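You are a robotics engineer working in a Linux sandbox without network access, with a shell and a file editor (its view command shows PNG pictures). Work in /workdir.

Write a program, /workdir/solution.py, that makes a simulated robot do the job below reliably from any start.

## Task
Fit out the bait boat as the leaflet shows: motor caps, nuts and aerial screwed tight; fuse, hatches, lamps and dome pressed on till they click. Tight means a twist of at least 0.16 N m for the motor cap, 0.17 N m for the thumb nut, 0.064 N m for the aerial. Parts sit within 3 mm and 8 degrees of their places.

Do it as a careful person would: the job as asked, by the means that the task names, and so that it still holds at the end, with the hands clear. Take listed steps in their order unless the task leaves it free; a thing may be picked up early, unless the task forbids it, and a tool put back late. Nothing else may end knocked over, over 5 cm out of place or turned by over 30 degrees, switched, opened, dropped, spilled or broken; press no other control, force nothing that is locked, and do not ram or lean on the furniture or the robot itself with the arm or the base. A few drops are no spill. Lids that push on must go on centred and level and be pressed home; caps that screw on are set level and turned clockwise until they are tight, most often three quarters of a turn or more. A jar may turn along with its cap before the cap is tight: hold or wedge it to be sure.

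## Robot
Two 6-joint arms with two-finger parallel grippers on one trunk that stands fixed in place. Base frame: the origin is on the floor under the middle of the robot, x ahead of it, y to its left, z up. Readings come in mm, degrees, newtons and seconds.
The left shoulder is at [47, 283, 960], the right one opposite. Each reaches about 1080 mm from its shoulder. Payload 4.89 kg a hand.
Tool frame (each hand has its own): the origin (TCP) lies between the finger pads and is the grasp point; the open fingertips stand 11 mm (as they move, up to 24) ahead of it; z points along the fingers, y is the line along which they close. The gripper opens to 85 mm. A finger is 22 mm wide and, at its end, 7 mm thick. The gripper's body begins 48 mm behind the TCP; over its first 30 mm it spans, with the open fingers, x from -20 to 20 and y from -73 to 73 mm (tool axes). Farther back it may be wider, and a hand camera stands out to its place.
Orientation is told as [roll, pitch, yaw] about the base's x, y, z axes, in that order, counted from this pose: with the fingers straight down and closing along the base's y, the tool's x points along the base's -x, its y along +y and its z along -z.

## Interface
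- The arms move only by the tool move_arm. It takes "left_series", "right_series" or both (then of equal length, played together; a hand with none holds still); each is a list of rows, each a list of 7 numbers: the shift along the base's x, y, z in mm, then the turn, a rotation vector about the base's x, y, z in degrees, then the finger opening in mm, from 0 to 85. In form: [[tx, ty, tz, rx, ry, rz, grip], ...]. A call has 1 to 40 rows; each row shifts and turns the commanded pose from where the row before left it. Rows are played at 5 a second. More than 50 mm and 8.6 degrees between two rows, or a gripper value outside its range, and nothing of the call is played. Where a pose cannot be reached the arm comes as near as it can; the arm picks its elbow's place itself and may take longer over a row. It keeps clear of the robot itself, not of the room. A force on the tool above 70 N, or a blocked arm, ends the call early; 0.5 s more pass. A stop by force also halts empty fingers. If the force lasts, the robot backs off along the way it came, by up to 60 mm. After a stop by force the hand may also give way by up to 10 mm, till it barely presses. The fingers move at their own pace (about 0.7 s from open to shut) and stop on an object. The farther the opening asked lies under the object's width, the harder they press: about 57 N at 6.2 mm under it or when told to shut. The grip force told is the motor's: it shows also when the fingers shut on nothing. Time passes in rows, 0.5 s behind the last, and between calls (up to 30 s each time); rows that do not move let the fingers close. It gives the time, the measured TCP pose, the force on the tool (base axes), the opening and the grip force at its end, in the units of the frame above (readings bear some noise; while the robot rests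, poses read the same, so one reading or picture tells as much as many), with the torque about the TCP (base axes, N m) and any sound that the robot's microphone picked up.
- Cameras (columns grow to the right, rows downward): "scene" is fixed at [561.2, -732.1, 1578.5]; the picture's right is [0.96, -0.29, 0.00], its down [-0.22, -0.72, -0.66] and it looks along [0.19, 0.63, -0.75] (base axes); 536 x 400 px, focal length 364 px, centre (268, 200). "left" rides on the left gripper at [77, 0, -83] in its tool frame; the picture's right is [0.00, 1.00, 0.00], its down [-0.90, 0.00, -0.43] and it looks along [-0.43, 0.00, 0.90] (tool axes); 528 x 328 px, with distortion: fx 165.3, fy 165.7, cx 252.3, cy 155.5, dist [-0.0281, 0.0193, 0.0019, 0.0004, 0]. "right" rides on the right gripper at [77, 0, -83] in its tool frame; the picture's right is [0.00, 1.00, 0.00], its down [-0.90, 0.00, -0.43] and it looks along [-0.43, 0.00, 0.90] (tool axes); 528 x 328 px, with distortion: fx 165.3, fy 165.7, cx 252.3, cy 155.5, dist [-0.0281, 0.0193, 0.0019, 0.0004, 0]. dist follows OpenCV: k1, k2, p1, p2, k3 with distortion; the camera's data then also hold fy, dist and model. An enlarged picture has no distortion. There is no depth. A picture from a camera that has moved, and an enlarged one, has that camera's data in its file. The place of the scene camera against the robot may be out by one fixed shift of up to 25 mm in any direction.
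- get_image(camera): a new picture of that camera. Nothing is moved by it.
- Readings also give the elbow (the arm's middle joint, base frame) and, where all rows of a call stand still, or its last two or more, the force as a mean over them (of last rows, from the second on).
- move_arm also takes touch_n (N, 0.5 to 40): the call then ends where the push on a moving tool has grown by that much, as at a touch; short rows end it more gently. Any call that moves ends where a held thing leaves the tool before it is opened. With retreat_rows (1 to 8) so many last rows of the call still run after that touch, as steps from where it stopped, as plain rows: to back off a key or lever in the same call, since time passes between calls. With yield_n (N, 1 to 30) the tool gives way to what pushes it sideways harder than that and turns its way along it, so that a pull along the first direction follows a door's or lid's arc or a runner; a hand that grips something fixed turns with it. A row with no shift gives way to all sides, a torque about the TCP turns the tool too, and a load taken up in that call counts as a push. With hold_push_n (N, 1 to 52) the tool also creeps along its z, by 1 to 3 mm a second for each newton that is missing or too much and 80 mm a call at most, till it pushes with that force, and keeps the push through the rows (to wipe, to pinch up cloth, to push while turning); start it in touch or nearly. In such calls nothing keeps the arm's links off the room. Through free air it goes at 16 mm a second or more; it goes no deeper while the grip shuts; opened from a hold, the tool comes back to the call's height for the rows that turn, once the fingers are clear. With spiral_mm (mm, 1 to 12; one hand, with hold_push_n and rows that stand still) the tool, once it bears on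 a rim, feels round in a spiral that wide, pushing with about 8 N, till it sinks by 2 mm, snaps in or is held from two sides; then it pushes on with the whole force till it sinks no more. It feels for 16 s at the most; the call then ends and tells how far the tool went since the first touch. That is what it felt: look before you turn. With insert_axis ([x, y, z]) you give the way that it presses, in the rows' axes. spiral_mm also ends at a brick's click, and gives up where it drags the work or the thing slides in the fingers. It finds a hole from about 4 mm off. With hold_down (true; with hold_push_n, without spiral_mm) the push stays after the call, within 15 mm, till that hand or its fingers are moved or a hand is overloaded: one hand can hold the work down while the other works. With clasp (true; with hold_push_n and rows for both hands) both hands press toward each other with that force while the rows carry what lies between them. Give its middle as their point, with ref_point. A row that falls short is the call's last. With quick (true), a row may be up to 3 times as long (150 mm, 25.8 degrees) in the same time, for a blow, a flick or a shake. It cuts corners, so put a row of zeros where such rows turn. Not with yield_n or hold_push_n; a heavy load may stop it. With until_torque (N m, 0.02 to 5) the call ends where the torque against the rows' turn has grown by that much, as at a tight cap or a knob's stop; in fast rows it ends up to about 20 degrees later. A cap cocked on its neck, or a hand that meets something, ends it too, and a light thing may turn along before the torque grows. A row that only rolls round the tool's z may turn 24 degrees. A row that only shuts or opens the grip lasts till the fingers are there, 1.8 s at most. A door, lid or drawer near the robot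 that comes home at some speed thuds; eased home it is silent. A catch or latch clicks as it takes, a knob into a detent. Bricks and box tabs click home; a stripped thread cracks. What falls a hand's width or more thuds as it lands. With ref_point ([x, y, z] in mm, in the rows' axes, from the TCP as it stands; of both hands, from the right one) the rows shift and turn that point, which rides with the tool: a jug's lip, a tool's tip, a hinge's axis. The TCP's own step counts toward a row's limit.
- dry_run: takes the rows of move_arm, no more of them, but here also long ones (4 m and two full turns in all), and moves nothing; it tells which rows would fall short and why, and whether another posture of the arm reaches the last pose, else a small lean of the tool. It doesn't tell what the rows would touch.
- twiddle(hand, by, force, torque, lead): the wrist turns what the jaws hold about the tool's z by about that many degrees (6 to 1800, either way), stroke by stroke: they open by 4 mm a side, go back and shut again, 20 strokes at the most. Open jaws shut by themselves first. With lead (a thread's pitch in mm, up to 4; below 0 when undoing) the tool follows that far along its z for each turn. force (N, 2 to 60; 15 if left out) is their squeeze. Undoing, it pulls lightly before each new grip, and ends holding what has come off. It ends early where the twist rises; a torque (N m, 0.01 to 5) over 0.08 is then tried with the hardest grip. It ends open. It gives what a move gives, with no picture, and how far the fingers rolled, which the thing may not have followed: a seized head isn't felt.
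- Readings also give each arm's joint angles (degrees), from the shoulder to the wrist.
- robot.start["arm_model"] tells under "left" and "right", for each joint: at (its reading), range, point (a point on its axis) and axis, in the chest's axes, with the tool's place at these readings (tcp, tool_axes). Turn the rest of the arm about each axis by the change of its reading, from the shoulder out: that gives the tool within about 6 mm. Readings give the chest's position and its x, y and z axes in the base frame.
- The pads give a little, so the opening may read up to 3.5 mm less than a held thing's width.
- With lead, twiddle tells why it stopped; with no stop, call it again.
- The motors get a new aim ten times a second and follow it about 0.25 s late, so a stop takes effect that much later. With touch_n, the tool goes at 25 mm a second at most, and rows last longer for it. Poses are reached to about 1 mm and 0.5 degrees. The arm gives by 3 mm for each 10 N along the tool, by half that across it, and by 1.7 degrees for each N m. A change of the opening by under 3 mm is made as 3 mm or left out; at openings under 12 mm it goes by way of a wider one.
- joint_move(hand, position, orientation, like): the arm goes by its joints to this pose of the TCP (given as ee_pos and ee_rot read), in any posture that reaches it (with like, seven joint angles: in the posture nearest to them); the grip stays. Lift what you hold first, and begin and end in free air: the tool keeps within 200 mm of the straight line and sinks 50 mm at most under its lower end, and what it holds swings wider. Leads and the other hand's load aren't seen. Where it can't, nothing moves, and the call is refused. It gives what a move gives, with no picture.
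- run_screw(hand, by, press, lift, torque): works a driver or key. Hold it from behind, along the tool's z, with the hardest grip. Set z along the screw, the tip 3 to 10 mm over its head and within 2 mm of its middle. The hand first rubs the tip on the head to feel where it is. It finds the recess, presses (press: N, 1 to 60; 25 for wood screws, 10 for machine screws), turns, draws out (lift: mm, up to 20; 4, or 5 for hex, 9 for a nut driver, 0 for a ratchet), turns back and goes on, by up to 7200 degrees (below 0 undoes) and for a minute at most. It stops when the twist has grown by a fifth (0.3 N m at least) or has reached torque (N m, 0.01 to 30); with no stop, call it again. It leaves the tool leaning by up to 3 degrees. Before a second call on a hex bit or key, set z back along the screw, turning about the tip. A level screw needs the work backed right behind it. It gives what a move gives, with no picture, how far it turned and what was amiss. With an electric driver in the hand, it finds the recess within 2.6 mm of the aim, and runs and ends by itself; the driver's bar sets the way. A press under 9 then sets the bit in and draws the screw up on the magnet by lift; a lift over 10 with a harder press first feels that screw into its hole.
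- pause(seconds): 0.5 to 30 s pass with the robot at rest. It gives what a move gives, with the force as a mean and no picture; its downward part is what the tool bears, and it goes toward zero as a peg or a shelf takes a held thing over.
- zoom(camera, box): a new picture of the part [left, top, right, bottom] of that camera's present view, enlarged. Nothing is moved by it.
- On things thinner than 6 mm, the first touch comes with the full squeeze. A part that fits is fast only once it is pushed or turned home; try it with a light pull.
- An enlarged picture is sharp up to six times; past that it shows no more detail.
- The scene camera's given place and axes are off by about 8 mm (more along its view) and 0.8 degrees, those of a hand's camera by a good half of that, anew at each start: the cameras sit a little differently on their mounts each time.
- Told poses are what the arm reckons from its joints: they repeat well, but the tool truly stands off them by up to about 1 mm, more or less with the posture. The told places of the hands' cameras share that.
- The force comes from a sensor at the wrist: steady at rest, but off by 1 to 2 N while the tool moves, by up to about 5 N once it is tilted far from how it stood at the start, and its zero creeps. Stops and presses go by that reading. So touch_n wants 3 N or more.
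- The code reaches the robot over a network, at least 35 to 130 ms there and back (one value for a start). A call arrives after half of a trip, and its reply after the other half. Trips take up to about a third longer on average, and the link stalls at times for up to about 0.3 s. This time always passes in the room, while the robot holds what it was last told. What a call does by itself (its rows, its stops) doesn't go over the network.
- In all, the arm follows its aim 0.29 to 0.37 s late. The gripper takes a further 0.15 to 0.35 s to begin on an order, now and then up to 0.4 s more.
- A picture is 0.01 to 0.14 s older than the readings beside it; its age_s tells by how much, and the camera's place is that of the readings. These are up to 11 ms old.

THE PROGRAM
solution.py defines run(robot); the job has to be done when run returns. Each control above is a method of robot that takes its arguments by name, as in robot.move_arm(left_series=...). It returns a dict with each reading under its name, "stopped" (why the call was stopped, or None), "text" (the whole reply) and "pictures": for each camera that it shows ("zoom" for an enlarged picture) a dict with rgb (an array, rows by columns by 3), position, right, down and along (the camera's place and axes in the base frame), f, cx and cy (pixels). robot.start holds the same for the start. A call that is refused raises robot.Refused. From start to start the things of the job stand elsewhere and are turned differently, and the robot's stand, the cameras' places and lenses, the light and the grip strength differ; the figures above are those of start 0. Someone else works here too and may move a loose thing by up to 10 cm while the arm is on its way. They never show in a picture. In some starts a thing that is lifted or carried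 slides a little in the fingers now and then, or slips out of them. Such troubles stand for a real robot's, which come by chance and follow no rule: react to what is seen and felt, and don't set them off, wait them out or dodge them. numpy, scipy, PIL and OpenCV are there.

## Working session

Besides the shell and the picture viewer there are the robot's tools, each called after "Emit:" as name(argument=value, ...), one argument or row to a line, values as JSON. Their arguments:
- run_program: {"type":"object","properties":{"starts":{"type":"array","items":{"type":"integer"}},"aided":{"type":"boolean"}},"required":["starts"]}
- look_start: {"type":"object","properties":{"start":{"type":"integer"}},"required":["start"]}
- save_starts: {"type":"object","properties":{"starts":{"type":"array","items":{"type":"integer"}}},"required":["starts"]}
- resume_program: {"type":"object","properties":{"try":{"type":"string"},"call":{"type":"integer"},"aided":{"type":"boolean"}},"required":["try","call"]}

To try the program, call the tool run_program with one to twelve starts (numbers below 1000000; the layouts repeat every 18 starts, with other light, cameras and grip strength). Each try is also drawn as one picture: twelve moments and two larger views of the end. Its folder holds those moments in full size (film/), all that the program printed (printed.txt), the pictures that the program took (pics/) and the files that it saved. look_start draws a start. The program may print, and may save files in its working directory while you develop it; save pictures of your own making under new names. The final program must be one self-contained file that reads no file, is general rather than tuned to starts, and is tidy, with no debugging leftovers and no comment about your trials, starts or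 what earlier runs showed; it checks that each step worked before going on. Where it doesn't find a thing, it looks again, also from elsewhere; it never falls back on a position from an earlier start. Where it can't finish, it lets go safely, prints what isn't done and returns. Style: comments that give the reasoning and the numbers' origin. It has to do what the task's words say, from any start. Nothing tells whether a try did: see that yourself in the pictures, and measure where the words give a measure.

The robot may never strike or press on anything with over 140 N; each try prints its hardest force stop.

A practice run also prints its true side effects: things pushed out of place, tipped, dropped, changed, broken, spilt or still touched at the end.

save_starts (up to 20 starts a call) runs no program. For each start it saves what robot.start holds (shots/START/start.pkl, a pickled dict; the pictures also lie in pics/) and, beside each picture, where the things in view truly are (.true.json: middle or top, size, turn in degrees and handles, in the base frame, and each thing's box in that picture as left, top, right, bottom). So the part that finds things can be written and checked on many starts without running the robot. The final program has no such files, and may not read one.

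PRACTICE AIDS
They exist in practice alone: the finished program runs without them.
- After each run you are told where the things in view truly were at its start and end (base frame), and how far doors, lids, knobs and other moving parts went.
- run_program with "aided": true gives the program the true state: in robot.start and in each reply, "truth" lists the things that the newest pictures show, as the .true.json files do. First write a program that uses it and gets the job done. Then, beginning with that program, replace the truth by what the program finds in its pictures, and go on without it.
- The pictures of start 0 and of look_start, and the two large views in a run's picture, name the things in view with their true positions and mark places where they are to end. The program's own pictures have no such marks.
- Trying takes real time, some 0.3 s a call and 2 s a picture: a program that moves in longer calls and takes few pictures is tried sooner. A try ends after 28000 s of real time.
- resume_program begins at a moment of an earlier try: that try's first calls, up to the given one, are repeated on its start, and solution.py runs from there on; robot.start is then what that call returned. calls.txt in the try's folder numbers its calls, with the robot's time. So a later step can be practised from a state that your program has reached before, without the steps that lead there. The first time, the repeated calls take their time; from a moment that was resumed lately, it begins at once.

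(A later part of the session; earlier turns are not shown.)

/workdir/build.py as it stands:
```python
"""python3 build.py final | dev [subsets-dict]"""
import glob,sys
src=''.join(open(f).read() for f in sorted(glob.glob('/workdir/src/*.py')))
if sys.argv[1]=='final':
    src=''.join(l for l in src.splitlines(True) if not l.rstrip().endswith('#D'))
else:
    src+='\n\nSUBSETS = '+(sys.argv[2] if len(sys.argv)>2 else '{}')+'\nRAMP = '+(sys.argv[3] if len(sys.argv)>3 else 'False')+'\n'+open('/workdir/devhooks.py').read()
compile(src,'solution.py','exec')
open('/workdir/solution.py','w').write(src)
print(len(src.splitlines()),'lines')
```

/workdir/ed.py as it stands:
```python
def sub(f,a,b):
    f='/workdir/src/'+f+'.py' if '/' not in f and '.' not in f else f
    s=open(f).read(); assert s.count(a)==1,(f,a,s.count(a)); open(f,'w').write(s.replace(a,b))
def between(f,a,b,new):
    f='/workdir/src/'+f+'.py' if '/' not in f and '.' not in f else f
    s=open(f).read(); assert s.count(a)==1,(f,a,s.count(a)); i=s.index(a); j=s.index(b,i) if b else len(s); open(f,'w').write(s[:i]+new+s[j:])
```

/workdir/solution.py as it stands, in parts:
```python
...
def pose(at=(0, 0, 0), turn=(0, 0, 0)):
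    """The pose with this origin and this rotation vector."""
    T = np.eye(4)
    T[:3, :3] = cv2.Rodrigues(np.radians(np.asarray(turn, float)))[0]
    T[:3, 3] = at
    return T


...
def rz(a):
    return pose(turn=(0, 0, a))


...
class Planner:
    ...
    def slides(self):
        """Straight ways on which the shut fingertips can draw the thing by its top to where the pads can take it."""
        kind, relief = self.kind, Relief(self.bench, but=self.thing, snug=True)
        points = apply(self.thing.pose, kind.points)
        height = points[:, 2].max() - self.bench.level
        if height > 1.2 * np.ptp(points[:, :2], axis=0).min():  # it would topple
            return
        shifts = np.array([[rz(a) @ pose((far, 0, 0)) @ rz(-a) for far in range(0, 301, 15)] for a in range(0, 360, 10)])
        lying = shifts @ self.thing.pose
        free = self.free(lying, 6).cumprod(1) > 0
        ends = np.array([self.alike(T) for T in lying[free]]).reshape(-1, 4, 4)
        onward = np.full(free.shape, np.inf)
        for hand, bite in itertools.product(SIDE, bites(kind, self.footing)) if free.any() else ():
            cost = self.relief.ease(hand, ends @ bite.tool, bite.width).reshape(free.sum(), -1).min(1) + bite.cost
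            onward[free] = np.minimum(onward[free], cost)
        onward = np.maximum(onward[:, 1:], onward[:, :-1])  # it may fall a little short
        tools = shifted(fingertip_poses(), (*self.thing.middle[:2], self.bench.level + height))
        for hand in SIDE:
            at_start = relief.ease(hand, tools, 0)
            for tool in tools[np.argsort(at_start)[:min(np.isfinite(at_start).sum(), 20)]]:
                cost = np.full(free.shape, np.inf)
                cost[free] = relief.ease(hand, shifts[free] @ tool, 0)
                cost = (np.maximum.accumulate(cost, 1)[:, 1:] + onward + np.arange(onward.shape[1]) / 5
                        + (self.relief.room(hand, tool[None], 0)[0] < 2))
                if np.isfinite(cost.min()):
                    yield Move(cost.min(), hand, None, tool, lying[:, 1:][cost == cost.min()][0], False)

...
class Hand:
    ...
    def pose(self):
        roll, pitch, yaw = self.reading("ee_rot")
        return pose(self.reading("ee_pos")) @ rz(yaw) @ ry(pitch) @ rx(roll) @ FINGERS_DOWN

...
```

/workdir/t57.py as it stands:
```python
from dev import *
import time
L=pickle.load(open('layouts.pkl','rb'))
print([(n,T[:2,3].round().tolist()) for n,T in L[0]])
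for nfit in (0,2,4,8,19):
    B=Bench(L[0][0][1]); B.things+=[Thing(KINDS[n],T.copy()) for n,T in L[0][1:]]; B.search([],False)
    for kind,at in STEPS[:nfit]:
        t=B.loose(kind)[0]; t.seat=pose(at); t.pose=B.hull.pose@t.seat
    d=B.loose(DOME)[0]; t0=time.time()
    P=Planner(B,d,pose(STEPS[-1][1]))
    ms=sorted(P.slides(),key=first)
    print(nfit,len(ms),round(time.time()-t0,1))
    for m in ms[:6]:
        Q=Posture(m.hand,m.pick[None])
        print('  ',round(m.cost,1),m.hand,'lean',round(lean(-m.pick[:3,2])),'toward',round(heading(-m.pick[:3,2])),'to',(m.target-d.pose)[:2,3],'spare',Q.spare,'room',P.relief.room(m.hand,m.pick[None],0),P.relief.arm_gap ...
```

```bash
cd /workdir && sed -n 1225p solution.py && cat > e11.py <<'EOF'
from ed import *
sub('e_plan','''        shifts = np.array([[rz(a) @ pose((far, 0, 0)) @ rz(-a) for far in range(0, 301, 15)] for a in range(0, 360, 10)])
''','''        shifts = np.array([[pose(far * rz(a)[:3, 0]) for far in range(0, 301, 15)] for a in range(0, 360, 10)])
''')
EOF
python3 e11.py && python3 t57.py | head -4 && python3 build.py dev && (timeout 500 python3 mock.py 3 2>&1 | tail -8)
```

```text
        shifts = np.array([[rz(a) @ pose((far, 0, 0)) @ rz(-a) for far in range(0, 301, 15)] for a in range(0, 360, 10)])
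[('hull', [815.0, 24.0]), ('leaflet', [1057.0, -86.0]), ('handle', [643.0, 102.0]), ('battery hatch', [976.0, 375.0]), ('battery hatch', [872.0, -345.0]), ('hopper', [638.0, -118.0]), ('battery', [797.0, 479.0]), ('battery', [773.0, 342.0]), ('block', [678.0, -362.0]), ('aerial', [676.0, -386.0]), ('bow hatch', [896.0, -486.0]), ('motor cap', [697.0, 461.0]), ('motor cap', [625.0, 376.0]), ('dome', [983.0, 0.0]), ('motor', [647.0, 286.0]), ('motor', [873.0, 338.0]), ('receiver', [795.0, -441.0]), ('fuse', [592.0, -241.0]), ('white lamp', [635.0, -319.0]), ('green lamp', [609.0, -455.0]), ('red lamp', [995.0, -181.0]), ('thumb nut', [695.0, -17.0]), ('thumb nut', [667.0, -208.0])]
0 35 2.8
   9.9 left lean 26 toward 144 to [  0. 240.] spare [9.7] room [3.02] [40.68]
   10.1 left lean 26 toward 138 to [  0. 240.] spare [7.03] room [2.72] [37.97]
2136 lines
sim 924 real 77 pictures 104
```

Emit:
run_program(
  starts=[144,47,46,42],
)

```text
start 144: the program ran to its end; ended at 1499 s after 591 calls; force stops 0; side effects: none; picture: runs/019_start144/film.png
truly, at the start (base frame, mm): drive motor middle [648.0, 285.0, 767.0], turned -141.0 degrees; battery pack middle [773.0, 342.0, 766.0], turned 41.0 degrees; drive motor middle [873.0, 338.0, 767.0], turned 73.0 degrees; battery pack middle [798.0, 479.0, 766.0], turned -175.0 degrees; receiver middle [795.0, -440.0, 756.0], turned 87.0 degrees; bait hopper middle [637.0, -117.0, 768.0], turned 55.0 degrees; carry handle middle [643.0, 102.0, 777.0], turned -94.0 degrees; motor cap middle [698.0, 462.0, 754.0], turned 157.0 degrees; battery hatch middle [977.0, 375.0, 752.0], turned -163.0 degrees; thumb nut middle [695.0, -16.0, 745.0], turned -101.0 degrees; motor cap middle [626.0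, 376.0, 754.0], turned -66.0 degrees; battery hatch middle [872.0, -344.0, 752.0], turned -14.0 degrees; thumb nut middle [667.0, -208.0, 745.0], turned 82.0 degrees; fuse middle [596.0, -241.0, 744.0], turned -172.0 degrees; bow hatch middle [896.0, -485.0, 753.0], turned 100.0 degrees; red lamp middle [984.0, -188.0, 751.0], turned -146.0 degrees
truly, at the end (base frame, mm): drive motor middle [882.0, 137.0, 829.0], turned 26.0 degrees; battery pack middle [742.0, 29.0, 826.0], turned -91.0 degrees; drive motor middle [750.0, 139.0, 829.0], turned -76.0 degrees; battery pack middle [887.0, 26.0, 826.0], turned -91.0 degrees; receiver middle [810.0, -124.0, 836.0], turned 89.0 degrees; bait hopper middle [815.0, 29.0, 826.0], turned -92.0 degrees; carry handle middle [814.0, 29.0, 881.0], turned 89.0 degrees; motor cap middle [883.0, 137.0, 847.0], turned 39.0 degrees; battery hatch middle [887.0, 26.0, 845.0], turned 89.0 degrees; thumb nut middle [816.0, 130.0, 857.0], turned 166.0 degrees; motor cap middle [751.0, 140.0, 847.0], turned -36.0 degrees; battery hatch middle [741.0, 30.0, 845.0], turned -91.0 degrees; thumb nut middle [812.0, -74.0, 857.0], turned -11.0 degrees; fuse middle [810.0, -156.0, 836.0], turned 89.0 degrees; bow hatch middle [810.0, -137.0, 845.0], turned -92.0 degrees; red lamp middle [886.0, -74.0, 847.0], turned -76.0 degrees
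green lamp: it isn't where it was seen

start 47: the program ran to its end; ended at 1496 s after 622 calls; force stops 0; side effects: none; picture: runs/019_start47/film.png
truly, at the start (base frame, mm): drive motor middle [884.0, 167.0, 767.0], turned -151.0 degrees; battery pack middle [491.0, 149.0, 766.0], turned 42.0 degrees; drive motor middle [758.0, 214.0, 767.0], turned 180.0 degrees; battery pack middle [778.0, 292.0, 766.0], turned 146.0 degrees; receiver middle [545.0, -399.0, 756.0], turned 5.0 degrees; bait hopper middle [512.0, -207.0, 768.0], turned -97.0 degrees; carry handle middle [506.0, -25.0, 777.0], turned 93.0 degrees; motor cap middle [464.0, 274.0, 754.0], turned 58.0 degrees; battery hatch middle [834.0, 63.0, 752.0], turned 96.0 degrees; thumb nut middle [580.0, -293.0, 745.0], turned -44.0 degrees; motor cap middle [680.0, 302.0, 754.0], turned -23.0 degrees; battery hatch middle [800.0, -431.0, 752.0], turned 86.0 degrees; thumb nut middle [476.0, -397.0, 745.0], turned -56.0 degrees; fuse middle [681.0, -578.0, 744.0], turned 46.0 degrees; bow hatch middle [449.0, -567.0, 753.0], turned 78.0 degrees; red lamp middle [844.0, -261.0, 751.0], turned 143.0 degrees
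truly, at the end (base frame, mm): drive motor middle [597.0, 36.0, 829.0], turned -60.0 degrees; battery pack middle [737.0, -73.0, 826.0], turned 91.0 degrees; drive motor middle [728.0, 37.0, 829.0], turned -119.0 degrees; battery pack middle [591.0, -75.0, 826.0], turned 91.0 degrees; receiver middle [666.0, -226.0, 836.0], turned -89.0 degrees; bait hopper middle [664.0, -73.0, 826.0], turned 90.0 degrees; carry handle middle [664.0, -73.0, 881.0], turned -89.0 degrees; motor cap middle [597.0, 35.0, 847.0], turned -35.0 degrees; battery hatch middle [591.0, -75.0, 845.0], turned 91.0 degrees; thumb nut middle [665.0, -176.0, 857.0], turned -160.0 degrees; motor cap middle [729.0, 37.0, 847.0], turned -152.0 degrees; battery hatch middle [737.0, -73.0, 845.0], turned -90.0 degrees; thumb nut middle [663.0, 28.0, 857.0], turned 173.0 degrees; fuse middle [666.0, -258.0, 836.0], turned 91.0 degrees; bow hatch middle [665.0, -239.0, 845.0], turned -89.0 degrees; red lamp middle [739.0, -173.0, 847.0], turned 61.0 degrees
motor cap: the fingers didn't close on it as they should
motor cap: it isn't where it was seen

start 46: the program ran to its end; ended at 1505 s after 633 calls; force stops 0; side effects: none; picture: runs/019_start46/film.png
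truly, at the start (base frame, mm): drive motor middle [670.0, 502.0, 767.0], turned -58.0 degrees; battery pack middle [826.0, 588.0, 766.0], turned 159.0 degrees; drive motor middle [671.0, 377.0, 767.0], turned 136.0 degrees; battery pack middle [982.0, 264.0, 766.0], turned -2.0 degrees; receiver middle [994.0, -58.0, 756.0], turned 56.0 degrees; bait hopper middle [643.0, -87.0, 768.0], turned -83.0 degrees; carry handle middle [654.0, 162.0, 777.0], turned -98.0 degrees; motor cap middle [753.0, 431.0, 754.0], turned -7.0 degrees; battery hatch middle [949.0, 498.0, 752.0], turned 39.0 degrees; thumb nut middle [710.0, -482.0, 745.0], turned 144.0 degrees; motor cap middle [824.0, 382.0, 754.0], turned -13.0 degrees; battery hatch middle [913.0, -380.0, 752.0], turned 106.0 degrees; thumb nut middle [629.0, -194.0, 745.0], turned -164.0 degrees; fuse middle [694.0, -407.0, 744.0], turned 20.0 degrees; bow hatch middle [724.0, -289.0, 753.0], turned -110.0 degrees; red lamp middle [842.0, -257.0, 751.0], turned -165.0 degrees
truly, at the end (base frame, mm): drive motor middle [750.0, 184.0, 829.0], turned 137.0 degrees; battery pack middle [887.0, 72.0, 826.0], turned 89.0 degrees; drive motor middle [882.0, 183.0, 829.0], turned -166.0 degrees; battery pack middle [741.0, 75.0, 826.0], turned 89.0 degrees; bait hopper middle [814.0, 73.0, 826.0], turned 89.0 degrees; carry handle middle [814.0, 73.0, 881.0], turned -91.0 degrees; motor cap middle [750.0, 185.0, 847.0], turned 25.0 degrees; battery hatch middle [887.0, 73.0, 845.0], turned 89.0 degrees; thumb nut middle [813.0, -28.0, 857.0], turned 59.0 degrees; motor cap middle [882.0, 183.0, 847.0], turned -130.0 degrees; battery hatch middle [741.0, 75.0, 845.0], turned 89.0 degrees; thumb nut middle [816.0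, 176.0, 857.0], turned 82.0 degrees; fuse middle [812.0, -110.0, 836.0], turned -91.0 degrees; bow hatch middle [811.0, -91.0, 845.0], turned 89.0 degrees; red lamp middle [887.0, -27.0, 847.0], turned -95.0 degrees; green lamp middle [739.0, -25.0, 847.0], turned -60.0 degrees
battery: the battery slipped out of the fingers

start 42: the program ran to its end; ended at 770 s after 294 calls; force stops 0; side effects: none; picture: runs/019_start42/film.png
truly, at the start (base frame, mm): drive motor middle [713.0, 267.0, 767.0], turned 14.0 degrees; battery pack middle [511.0, 537.0, 766.0], turned -83.0 degrees; drive motor middle [627.0, 287.0, 767.0], turned 104.0 degrees; battery pack middle [748.0, 421.0, 766.0], turned 109.0 degrees; receiver middle [824.0, -211.0, 756.0], turned 53.0 degrees; bait hopper middle [489.0, -138.0, 768.0], turned -84.0 degrees; carry handle middle [495.0, 61.0, 777.0], turned -100.0 degrees; motor cap middle [465.0, 252.0, 754.0], turned 59.0 degrees; battery hatch middle [830.0, 151.0, 752.0], turned 83.0 degrees; thumb nut middle [596.0, -391.0, 745.0], turned 65.0 degrees; motor cap middle [548.0, 438.0, 754.0], turned 5.0 degrees; battery hatch middle [715.0, -330.0, 752.0], turned -90.0 degrees; thumb nut middle [521.0, -250.0, 745.0], turned 29.0 degrees; fuse middle [554.0, -503.0, 744.0], turned 13.0 degrees; bow hatch middle [630.0, -291.0, 753.0], turned -14.0 degrees; red lamp middle [842.0, -386.0, 751.0], turned -147.0 degrees
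truly, at the end (base frame, mm): drive motor middle [598.0, 136.0, 829.0], turned 84.0 degrees; battery pack middle [737.0, 26.0, 826.0], turned -89.0 degrees; drive motor middle [729.0, 136.0, 829.0], turned 163.0 degrees; battery pack middle [591.0, 25.0, 826.0], turned -89.0 degrees; receiver middle [824.0, -211.0, 756.0], turned 53.0 degrees; bait hopper middle [489.0, -138.0, 768.0], turned -84.0 degrees; carry handle middle [495.0, 61.0, 777.0], turned -100.0 degrees; motor cap middle [598.0, 135.0, 847.0], turned 108.0 degrees; battery hatch middle [680.0, 279.0, 776.0], turned 152.0 degrees; thumb nut middle [596.0, -391.0, 745.0], turned 65.0 degrees; motor cap middle [730.0, 136.0, 847.0], turned -112.0 degrees; battery hatch middle [737.0, 26.0, 845.0], turned -90.0 degrees; thumb nut middle [521.0, -250.0, 745.0], turned 29.0 degrees; fuse middle [554.0, -503.0, 744.0], turned 13.0 degrees; bow hatch middle [630.0, -291.0, 753.0], turned -14.0 degrees; red lamp middle [842.0, -386.0, 751.0], turned -147.0 degrees
motor: the motor slipped out of the fingers
battery hatch: it isn't where it was seen
battery hatch: it isn't where it was seen
battery hatch: it isn't where it was seen
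battery hatch: it isn't where it was seen
battery hatch: it isn't where it was seen
battery hatch: the fingers didn't close on it as they should
battery hatch: the fingers didn't close on it as they should
battery hatch: it isn't where it was seen
battery hatch: it isn't where it was seen
battery hatch: it isn't where it was seen
battery hatch: it isn't where it was seen
battery hatch: the fingers didn't close on it as they should
battery hatch: it isn't where it was seen
Stopped: the battery hatch could not be fitted.  Not fitted: battery hatch, fuse, receiver, bow hatch, hopper, handle, thumb nut, thumb nut, white lamp, green lamp, red lamp, aerial, dome.
```

```bash
cd /workdir && cat lg.sh && W=190 ./lg.sh 019_start42 | grep -v "stroke\|twiddle\| hull \| load \|review" | head -150
```

```text
#!/bin/bash
# compact view of a run's log: lg.sh DIR [from_time] [to_time]
awk -v a=${2:-0} -v b=${3:-99999} '$1>=a && $1<=b' /workdir/runs/$1/log.txt | grep -v -e ' found ' -e ' survey ' -e ' review ' | sed -e 's/stopped in row \([0-9]*\) ([a-z]* hand): the force on the tool changed by as much as was asked[^]]*/TOUCH/g' -e 's/  */ /g' -e 's/\[ /[/g' | awk '/\[v[0-9]*\]/{v=v $2; next} {print $0 " " v; v=""}' | cut -c1-${W:-200}
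 0.0 key 625.0 
 36.4 calibrated left 0 0.96 [1.25 -1.81 -1.91 -0.07 0.22 -0.1 1.74 11.61 3.48 0.01] [1. -0.87 -1.73 0.07 0.25 -0.08 1.73 11.61 3.57 0.02] [v002][v003][v004][v005][v006][v007]
 69.9 calibrated right 0 0.96 [2.88 -2.67 2.1 0.53 0.42 -0.06 0.8 0.51 -1.09 -0.08] [3.13 -2.03 1.99 0.62 0.39 -0.07 0.8 0.49 -0.85 -0.08] [v008][v009][v010][v011][v012][v013]
 69.9 aerial on block 0.9 
 69.9 MOVE motor right cost 2.0 to seat lean 0 0 [626.87 287.36 768.27] 
 102.4 seen [628.03 286.39 768.27] [1.16 -0.96 0. ] 0.0 [v014]
 109.3 came down [0.27 0.01 -0.29] 52 [0.7 -0.8 -0.2] None 
 111.7 gripped 27.9 for 28 [-0.1 -0.1 0.1] 
 121.1 touched [-0.21 0.17 0.79] [0.26 0.02 -0.09] entry 39.6 [0.3 -0.4 0.1] True 
 125.6 on seat motor [0.08 0.02 -0.41] [-0.46 -0.11 -0. ] 0.86 
 125.6 MOVE motor left cost 1.3 to seat lean 0 0 [712.3 267.22 768.27] 
 138.7 seen [711.09 266.13 768.27] [-1.21 -1.09 0. ] -0.0 [v018]
 145.4 came down [0.81 -0.23 -0.49] 52 [0.3 -0.3 0. ] None 
 146.9 gripped 27.6 for 28 [0.1 0.1 0. ] 
 148.3 TROUBLE motor the motor slipped out of the fingers 
 150.7 looking for ['motor'] at [711.2 265.9 740.72] 
 159.3 MOVE motor left cost 12.5 to seat lean 30 60 [756.04 300.58 754.72] [v019]
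 170.5 seen [755.13 299.83 754.72] [-0.91 -0.75 0. ] 0.0 [v020]
 180.7 came down [-0.09 0.31 -0.34] 44 [0.1 0.2 0.3] None 
 182.9 gripped 27.9 for 28 [0.2 0.3 0.4] 
 195.9 touched [0.22 0.45 0.11] [-0.03 0.1 0.01] entry 39.6 [-2.5 -2.1 2. ] True 
 200.3 on seat motor [0.21 0.68 0.38] [-0.32 0.06 0. ] 0.88 
 200.3 MOVE motor cap left cost 0.2 to seat lean 0 0 [547.1 438.65 755.22] 
 205.8 seen [548.66 438.13 755.22] [1.56 -0.52 0. ] 0.0 [v024]
 214.5 came down [-0.26 0.27 -0.11] 69.3 [-0.1 -0.8 -0.2] None 
 216.7 gripped 45.6 for 45.3 [0.1 -0.6 0.2] 
 225.7 touched [0.73 0.12 4. ] [0.25 -0.13 0.2 ] entry 24.2 [-0.4 -0.9 0.8] True 
 229.5 on seat motor cap [0.11 -0.04 0.11] [-0.42 0.09 0. ] 0.92 
 229.5 screw grip left 165 3.6 150.0 
 235.4 came down [0.61 0.71 -0.44] 69.3 [-0.2 -0.6 -0.5] None 
 279.1 MOVE motor cap left cost 0.2 to seat lean 0 0 [464.16 252.21 755.22] 
 285.6 seen [463.55 251.48 755.22] [-0.61 -0.73 0. ] 0.0 [v028]
 294.1 came down [0.35 -0.38 0.19] 69.3 [0.4 -0.4 0.1] None 
 296.2 gripped 46.0 for 45.3 [-0.2 -0.6 -0.1] 
 308.8 touched [-0.5 0.64 4.62] [-0.05 -0.08 0.19] entry 24.2 [-0.3 -0.6 1.5] True 
 312.7 on seat motor cap [-0.05 0.07 0.32] [-0.01 -0.05 -0. ] 0.96 
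 312.7 screw grip left 165 3.6 75.0 
 322.1 came down [-0.43 0.35 -0.04] 69.3 [-0.5 -0.5 0.2] None 
 369.2 MOVE battery left cost 0.4 to seat lean 0 0 [510.55 538.89 766.77] 
 374.9 seen [511.12 539.04 766.77] [0.57 0.15 0. ] -0.1 [v032]
 381.8 came down [-0.12 0.16 0.54] 58 [-0.1 -0.7 0.1] None 
 384.0 gripped 34.1 for 34 [0.2 -0.6 0. ] 
 395.0 touched [-0.18 -0.06 1.46] [-0.06 -0.02 0.39] entry 35.8 [-0.4 -0.1 -2. ] True 
 399.4 on seat battery [-0.29 -0.07 1.26] [0.26 -0.14 0.46] 0.99 
 399.4 MOVE battery left cost 0.4 to seat lean 0 0 [747.48 422.11 766.77] 
 407.6 seen [747.95 419.89 766.77] [0.47 -2.22 0. ] 0.1 [v036]
 414.7 came down [0.05 -0.09 -0.26] 58 [-0.1 -0.2 0.5] None 
 416.9 gripped 34.1 for 34 [-0.6 -0.6 1.1] 
 430.1 touched [0.22 -1.06 0.62] [-0.03 -0.16 0.15] entry 35.8 [-0.6 -0.7 -1.9] True 
 434.7 on seat battery [-0.01 -0.78 0.88] [0.51 0.01 0.26] 1.0 
 434.7 MOVE battery hatch right cost 0.4 to seat lean 0 0 [714.73 -330.37 753.22] 
 447.3 seen [714.23 -330.43 753.22] [-0.5 -0.06 -0. ] 0.0 [v040]
 456.1 came down [-0.13 -0.07 -0.45] 78 [-0.2 0.1 -0.2] None 
 458.3 gripped 54.0 for 54 [-0.1 -0.1 -0.3] 
 466.8 touched [0.24 0.33 1.61] [0.12 0. -0.11] entry 20.0 [-0.1 -0.5 0. ] True 
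 468.7 pushed 18 [738. 26.4 859.3] [-3.5 -2.4 17.9] None 
 470.6 heard: snap 
 470.6 pushed 34 [737.7 26.3 858.1] [-8.3 -5.7 31.7] None 
 472.5 eased [737.7 26.3 858.2] [-0.4 -0.3 2. ] 
 475.0 MOVE battery hatch left cost 14.0 to bench lean 10 10 [830.34 150.76 753.22] 
 488.0 seen [828.97 149.2 753.22] [-1.37 -1.56 0. ] -0.0 [v043]
 497.2 came down [-0.86 0.02 0.03] 62.0 [-0.9 -0.7 0.5] None 
 499.1 gripped 56.4 for 57.0 [-0.8 -0.6 0.6] 
 506.7 set down [0.04 -0.02 4.21] TOUCH 
 509.1 MOVE battery hatch left cost 0.4 to seat lean 0 0 [634.37 305.49 753.22] 
 511.4 TROUBLE battery hatch it isn't where it was seen [v046]
 513.8 looking for ['battery hatch'] at [634. 305.2 740.72] 
 516.6 MOVE battery hatch left cost 41.6 to bench lean 10 10 [684.94 279.35 753.22] [v047]
 521.7 TROUBLE battery hatch it isn't where it was seen [v048]
 524.1 looking for ['battery hatch'] at [683.3 281.3 740.72] 
 531.1 MOVE battery hatch left cost 41.9 to bench lean 10 10 [679.05 282.41 753.22] [v049]
 535.9 TROUBLE battery hatch it isn't where it was seen [v050]
 538.4 looking for ['battery hatch'] at [676.3 284.2 740.72] 
 541.0 MOVE battery hatch left cost 9.9 to seat lean 45 45 [698.36 285.02 793.82] [v051]
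 551.0 TROUBLE battery hatch it isn't where it was seen [v052]
 553.5 looking for ['battery hatch'] at [682.4 253.9 740.72] 
 562.3 MOVE battery hatch left cost 13.1 to bench lean 0 0 [680.46 268.41 793.82] [v053]
 572.1 TROUBLE battery hatch it isn't where it was seen [v054]
 574.6 looking for ['battery hatch'] at [680.5 267.9 740.72] 
 578.8 MOVE battery hatch left cost 14.8 to bench lean 15 15 [679.47 270.72 793.82] [v055]
 590.7 seen [676.3 270.68 793.82] [-3.37 0.06 -0. ] 1.0 [v056]
 596.6 came down [0.26 -0. 0.33] 49 [-1.5 -0.8 0.5] None 
 598.2 gripped 0.0 for 25 [-1.3 -0.8 0.2] 
 600.1 TROUBLE battery hatch the fingers didn't close on it as they should 
 602.5 MOVE battery hatch left cost 14.8 to bench lean 15 15 [676.3 270.68 793.82] 
 610.4 seen [680.8 283.03 793.82] [5.74 11.54 -0. ] -6.8 [v057]
 616.0 came down [-0.17 0.08 -0.05] 78 [-1.4 -1.2 0.3] None 
 617.9 gripped 0.0 for 54 [-1.6 -1.3 0.4] 
 619.6 TROUBLE battery hatch the fingers didn't close on it as they should 
 622.2 MOVE battery hatch left cost 15.1 to bench lean 15 15 [680.8 283.03 793.82] 
 634.8 TROUBLE battery hatch it isn't where it was seen [v058]
 637.3 looking for ['battery hatch'] at [683.9 283. 740.72] 
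 639.5 MOVE battery hatch left cost 9.9 to seat lean 45 45 [689.46 289.96 793.82] [v059]
 649.8 TROUBLE battery hatch it isn't where it was seen [v060]
 652.3 looking for ['battery hatch'] at [676.4 260.1 740.72] 
 661.1 MOVE battery hatch right cost 14.8 to bench lean 15 15 [694.26 260.27 793.82] [v061]
 679.2 TROUBLE battery hatch it isn't where it was seen [v062]
 681.7 looking for ['battery hatch'] at [693.5 259.9 740.72] 
 694.8 MOVE battery hatch left cost 9.9 to seat lean 45 45 [693.12 263.45 793.82] [v063]
 705.8 TROUBLE battery hatch it isn't where it was seen [v064]
 708.2 looking for ['battery hatch'] at [676. 234.1 740.72] 
 717.0 MOVE battery hatch right cost 15.2 to bench lean 15 15 [678.91 263.88 793.82] [v065]
 736.7 seen [691.79 274.97 793.82] [14.47 10.08 0. ] -8.6 [v066]
 742.5 came down [0.34 -0.46 -0.25] 78 [-0.4 1. -0.9] None 
 744.5 gripped 0.0 for 54 [-0.4 0.7 -1.2] 
 746.2 TROUBLE battery hatch the fingers didn't close on it as they should 
 748.6 MOVE battery hatch left cost 17.1 to bench lean 0 0 [691.79 274.97 793.82] 
 764.6 TROUBLE battery hatch it isn't where it was seen [v067]
```

View /workdir/runs/019_start42/film.png

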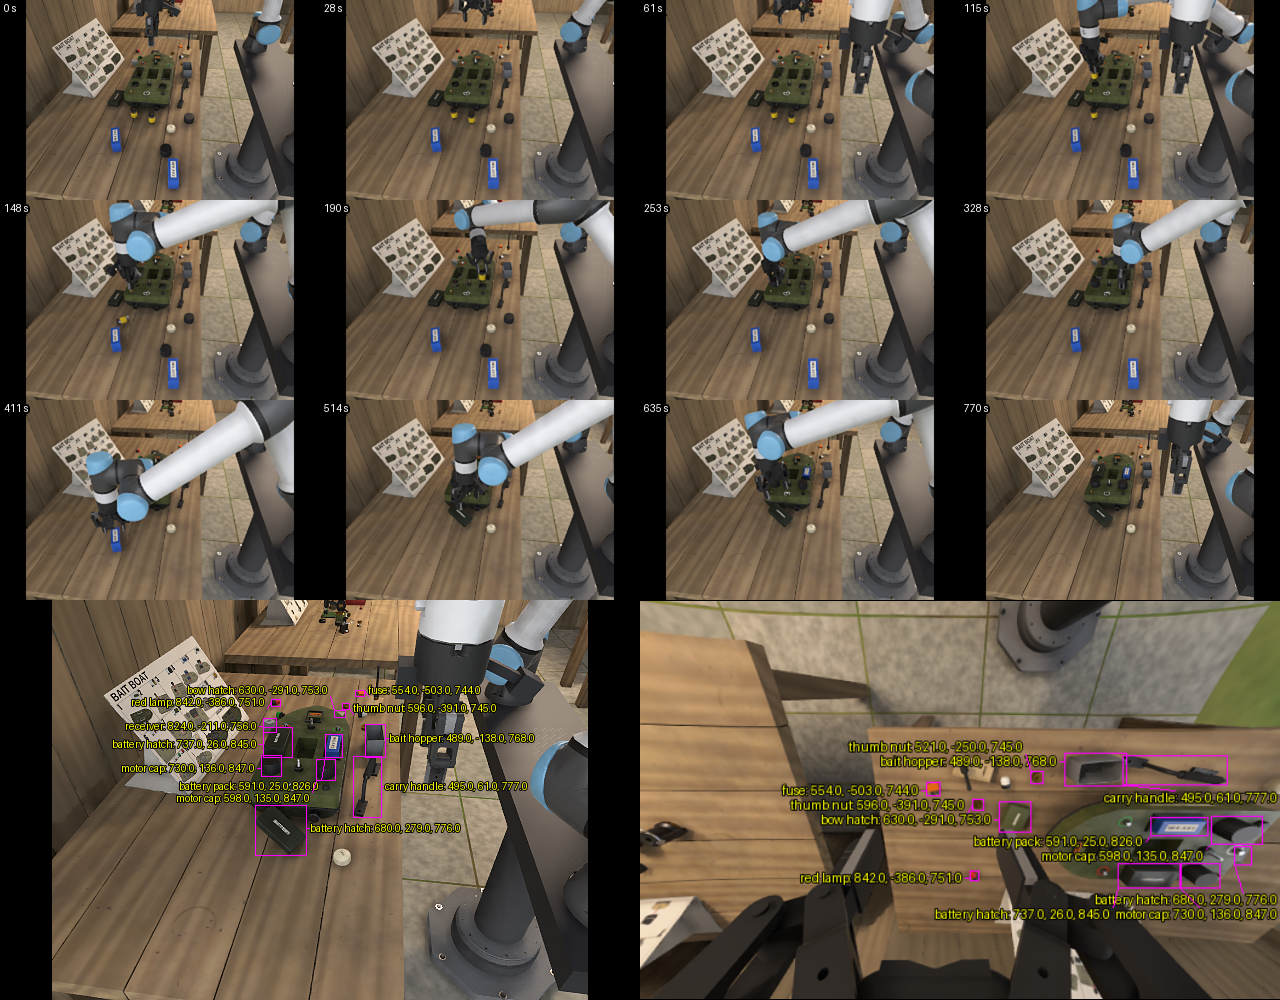

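```bash
cd /workdir && cat sv.py && python3 sv.py 019_start42 44 45 46 47 48 49 && W=250 ./lg.sh 019_start42 495 525; grep -n " review \| found " runs/019_start42/log.txt | awk '$2>500' | head -30; grep -n -B1 -A3 "50[5-9]\.\|51[01]\." runs/019_start42/calls.txt | head -40
```

```text
exec(open('/workdir/dev.py').read())
ims=[]
for a in sys.argv[1:]:
    if '_' in a: run=a; continue
    v=gamma(rec(run,int(a.rstrip('r')))); im=v.rgb.astype(np.uint8) if a.endswith('r') else overlay(v)
    cv2.putText(im,a,(4,14),0,.5,(255,255,0),1); ims.append(im)
sheet(ims,'/workdir/v/a.png',2 if len(ims)<5 else 3)
 497.2 came down [-0.86 0.02 0.03] 62.0 [-0.9 -0.7 0.5] None 
 499.1 gripped 56.4 for 57.0 [-0.8 -0.6 0.6] 
 503.5 load [-0.25 0.49 -0.7 0.05 -0.51 0.01] 0.26 [v044][v045]
 503.5 load [0.73 0.44 -1.3 0.18 -2.72 -0.46] 0.28 
 503.5 load [-19.59 0.38 -3.36 0.17 -8.38 -0.12] 0.45 
 506.7 set down [0.04 -0.02 4.21] TOUCH 
 509.1 MOVE battery hatch left cost 0.4 to seat lean 0 0 [634.37 305.49 753.22] 
 511.4 TROUBLE battery hatch it isn't where it was seen [v046]
 513.8 looking for ['battery hatch'] at [634. 305.2 740.72] 
 516.6 MOVE battery hatch left cost 41.6 to bench lean 10 10 [684.94 279.35 753.22] [v047]
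 521.7 TROUBLE battery hatch it isn't where it was seen [v048]
 524.1 looking for ['battery hatch'] at [683.3 281.3 740.72] 
180: 511.4 review battery hatch [ 27.78 -19.77] 0.3 0.41 True
184: 516.6 review dome [ 0.16 -0.31] 1.0 0.77 False
185: 516.6 found battery hatch [(np.float64(0.2), 0.74), (np.float64(0.17), 0.61), (np.float64(0.17), 0.61)]
188: 521.7 review battery hatch [ 2.9  -0.51] 0.54 0.6 True
192: 531.1 review dome [-0.69  0.62] 0.93 0.66 False
193: 531.1 found battery hatch [(np.float64(0.3), 0.63), (np.float64(0.15), 0.63), (np.float64(0.13), 0.6)]
196: 535.9 review battery hatch [-0.42  1.79] 0.41 0.61 True
200: 541.0 review dome [-0.07 -0.12] 0.99 0.7 False
201: 541.0 found battery hatch [(np.float64(0.24), 0.78), (np.float64(0.16), 0.65)]
204: 551.0 review battery hatch [-4.98 -5.24] 0.41 0.5 True
208: 562.3 review dome [ 0.18 -0.07] 0.92 0.59 False
209: 562.3 found battery hatch [(np.float64(0.3), 0.74), (np.float64(0.16), 0.66), (np.float64(0.14), 0.65)]
212: 572.1 review battery hatch [2.89 2.23] 0.31 0.39 True
216: 578.8 review dome [-0.02 -0.1 ] 0.91 0.66 False
217: 578.8 found battery hatch [(np.float64(0.26), 0.69), (np.float64(0.21), 0.62), (np.float64(0.21), 0.62)]
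220: 590.7 review battery hatch [-3.37  0.06] 0.63 0.48 True
227: 610.4 review dome [-0.59 -0.88] 0.94 0.66 False
228: 610.4 review battery hatch [ 5.74 11.54] 0.62 0.49 True
235: 634.8 review dome [-0.16  1.46] 0.95 0.59 False
236: 634.8 review battery hatch [ 20.92 -25.08] 0.54 0.43 True
240: 639.5 review dome [ 0.48 -0.76] 0.92 0.67 False
241: 639.5 found battery hatch [(np.float64(0.27), 0.69), (np.float64(0.22), 0.62)]
244: 649.8 review dome [-0.67 -0.76] 0.96 0.69 False
245: 649.8 review battery hatch [ 1.39 -8.3 ] 0.41 0.49 True
249: 661.1 review handle [-1.15 -1.17] 0.89 0.04 False
250: 661.1 review dome [0.91 0.95] 0.94 0.65 False
251: 661.1 found battery hatch [(np.float64(0.26), 0.73), (np.float64(0.16), 0.68)]
254: 679.2 review battery hatch [-3.43 11.24] 0.32 0.11 True
258: 694.8 found battery hatch [(np.float64(0.18), 0.61), (np.float64(0.15), 0.66)]
261: 705.8 review battery hatch [-9.94 22.22] 0.37 0.64 True
199-199 503.7 s zoom
200:200 506.7 s move_arm
201:201 508.0 s move_arm
202:202 509.1 s move_arm
203:203 511.4 s move_arm
204:204 511.4 s zoom
205-205 512.7 s move_arm
206-206 513.8 s move_arm
207-207 516.6 s move_arm
```

View /workdir/v/a.png

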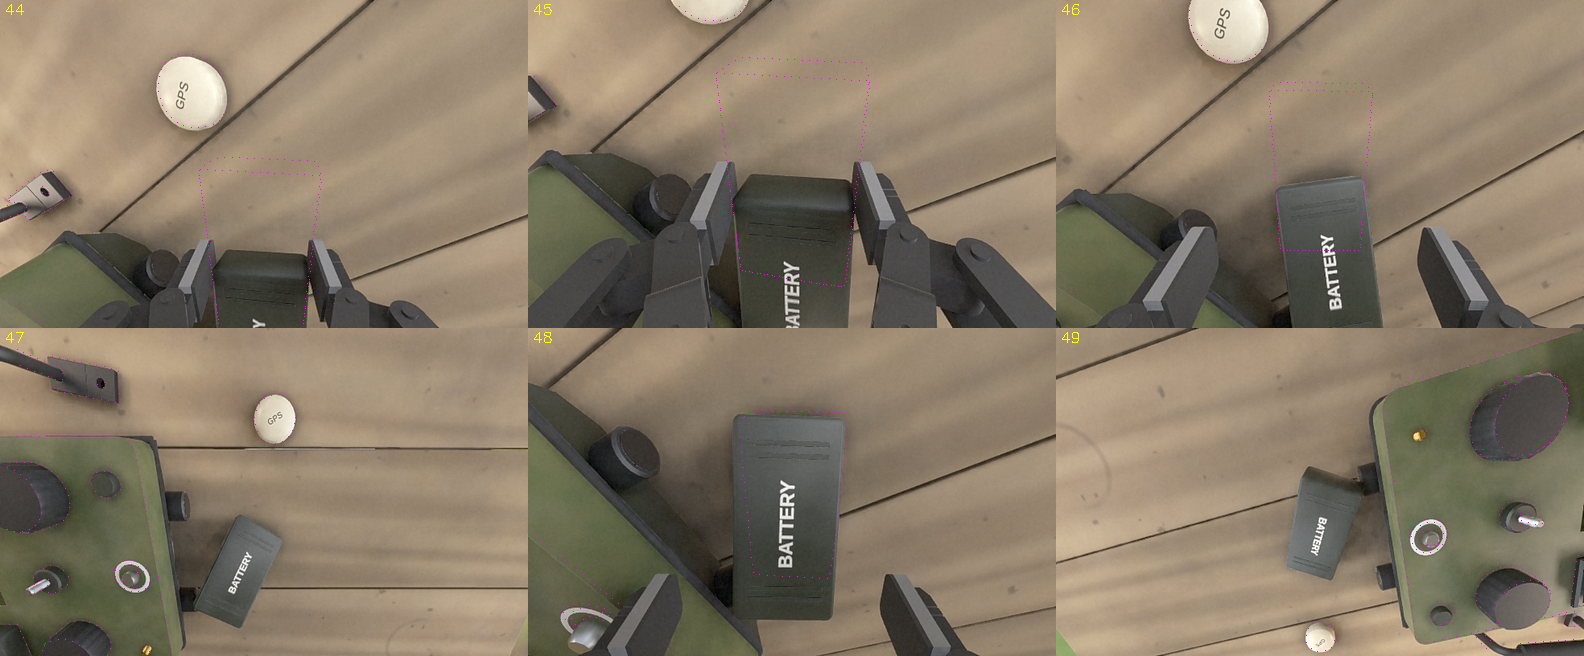

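```bash
cd /workdir && python3 sv.py 019_start42 43 50 52 56 019_start47 1 2 >/dev/null; for s in 144 47 46; do echo == $s; W=170 ./lg.sh 019_start$s | grep -B7 -A7 TROUBLE | grep -v "stroke\|twiddle"; done; sed -n 188,200p runs/019_start42/calls.txt; python3 sv.py 019_start42 43 50 52 56
```

```text
== 144
1205.4 gripped 20.9 for 21.3 [-1.2 -3.9 0. ] 
1212.6 load [0.78 -1.35 0.07 0.04 -0.1 0.04] 0.94 [v078][v079]
1212.6 hull [815.36 28.44 833.18] [-0.48 0.52 0.46 -0.08 0.08 -0.11] 0.85 
1217.4 heard: snap 
1217.4 touched [0.31 -0.37 -0.09] [-0.04 0.04 0.06] entry 9.7 [-2.2 -3. -1.1] True 
1219.4 eased [810.9 210.2 860.9] [-1.7 -3. 2.7] 
1222.1 MOVE green lamp right cost 10.7 to seat lean 45 45 [610.28 -468.31 751.51] 
1235.2 TROUBLE green lamp it isn't where it was seen [v080]
1237.9 looking for ['green lamp'] at [609.5 -480.8 740.71] 
1242.6 MOVE green lamp right cost 10.9 to seat lean 45 45 [608.62 -468.73 751.51] [v081]
1248.0 seen [608.83 -468.55 751.51] [-2.74 -1.36 -0. ] 13.3 [v082]
1259.4 came down [0.44 0.03 0.1 ] 45.3 [0.8 -1.2 0.8] None 
1261.0 gripped 21.1 for 21.3 [0.6 -0.6 1. ] 
1267.4 load [0.17 -1.19 -0.39 0.02 -0.25 0.03] 0.95 [v083][v084]
1267.4 hull [815.21 29.2 832.45] [-0.76 -0.17 -0.26 -0.05 0.02 -0.11] 0.85 
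== 47
 244.5 MOVE motor cap left cost 0.2 to seat lean 0 0 [463.59 275.44 755.79] 
 248.2 seen [463.96 274.6 755.79] [0.37 -0.83 -0. ] -0.0 [v026]
 257.0 came down [0.24 -0.3 0.53] 69.3 [0.3 0.6 0.8] None 
 258.8 gripped 0.0 for 45.3 [0.2 0.6 0.7] 
 260.6 TROUBLE motor cap the fingers didn't close on it as they should 
 262.9 MOVE motor cap left cost 0.2 to seat lean 0 0 [463.96 274.6 755.79] 
 265.4 TROUBLE motor cap it isn't where it was seen [v027]
 267.9 looking for ['motor cap'] at [463.8 275.1 741.28] 
 270.5 MOVE motor cap left cost 0.2 to seat lean 0 0 [518.35 316.67 755.79] [v028]
 274.0 seen [518.28 316.23 755.79] [-0.07 -0.43 -0. ] -0.0 [v029]
 282.6 came down [0.12 0.37 0.03] 69.3 [0.2 0.3 0.2] None 
 285.0 gripped 45.5 for 45.3 [0.2 0.2 0.2] 
 290.0 load [-0.57 -0.9 0.46 -0.27 -0. 0. ] 0.97 [v030][v031]
 290.0 hull [665.73 -73.88 832.63] [-0.01 0.38 -0.65 -0.18 0.03 -0.05] 0.95 
== 46
 328.5 MOVE battery left cost 1.0 to seat lean 0 0 [825.1 588.25 767.11] 
 333.2 seen [825.63 587.94 767.11] [0.53 -0.31 0. ] 0.1 [v030]
 340.3 came down [0.37 0.66 -0.21] 58 [0. 0.7 -0.3] None 
 342.4 gripped 34.0 for 34 [-0.9 0.4 0.3] 
 344.4 heard: thud 
 344.4 TROUBLE battery the battery slipped out of the fingers 
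 346.8 looking for ['battery'] at [829.1 560.3 741.06] 
 353.2 MOVE battery left cost 1.0 to seat lean 0 0 [825.75 591.56 767.11] [v031]
 361.3 seen [826.45 591.44 767.11] [0.7 -0.12 0. ] 0.0 [v032]
 368.4 came down [0.75 -0.54 0.29] 58 [-0.7 0. -0.5] None 
 370.0 gripped 34.0 for 34 [-0.8 -0.2 -0.3] 
 374.9 load [0.42 -0.34 3.15 -0.07 -0.33 -0.06] 1.0 [v033][v034]
 374.9 hull [814.55 73.78 833.87] [0.98 -0.43 0.82 0.06 -0.04 -0.51] 0.93 
188 475.0 s move_arm
189 481.8 s move_arm
190 488.0 s move_arm
191 488.1 s zoom
192 489.8 s move_arm
193 491.3 s move_arm
194 496.2 s move_arm
195 497.2 s move_arm
196 499.1 s move_arm
197 503.5 s move_arm
198 503.6 s zoom
199 503.7 s zoom
200 506.7 s move_arm
```

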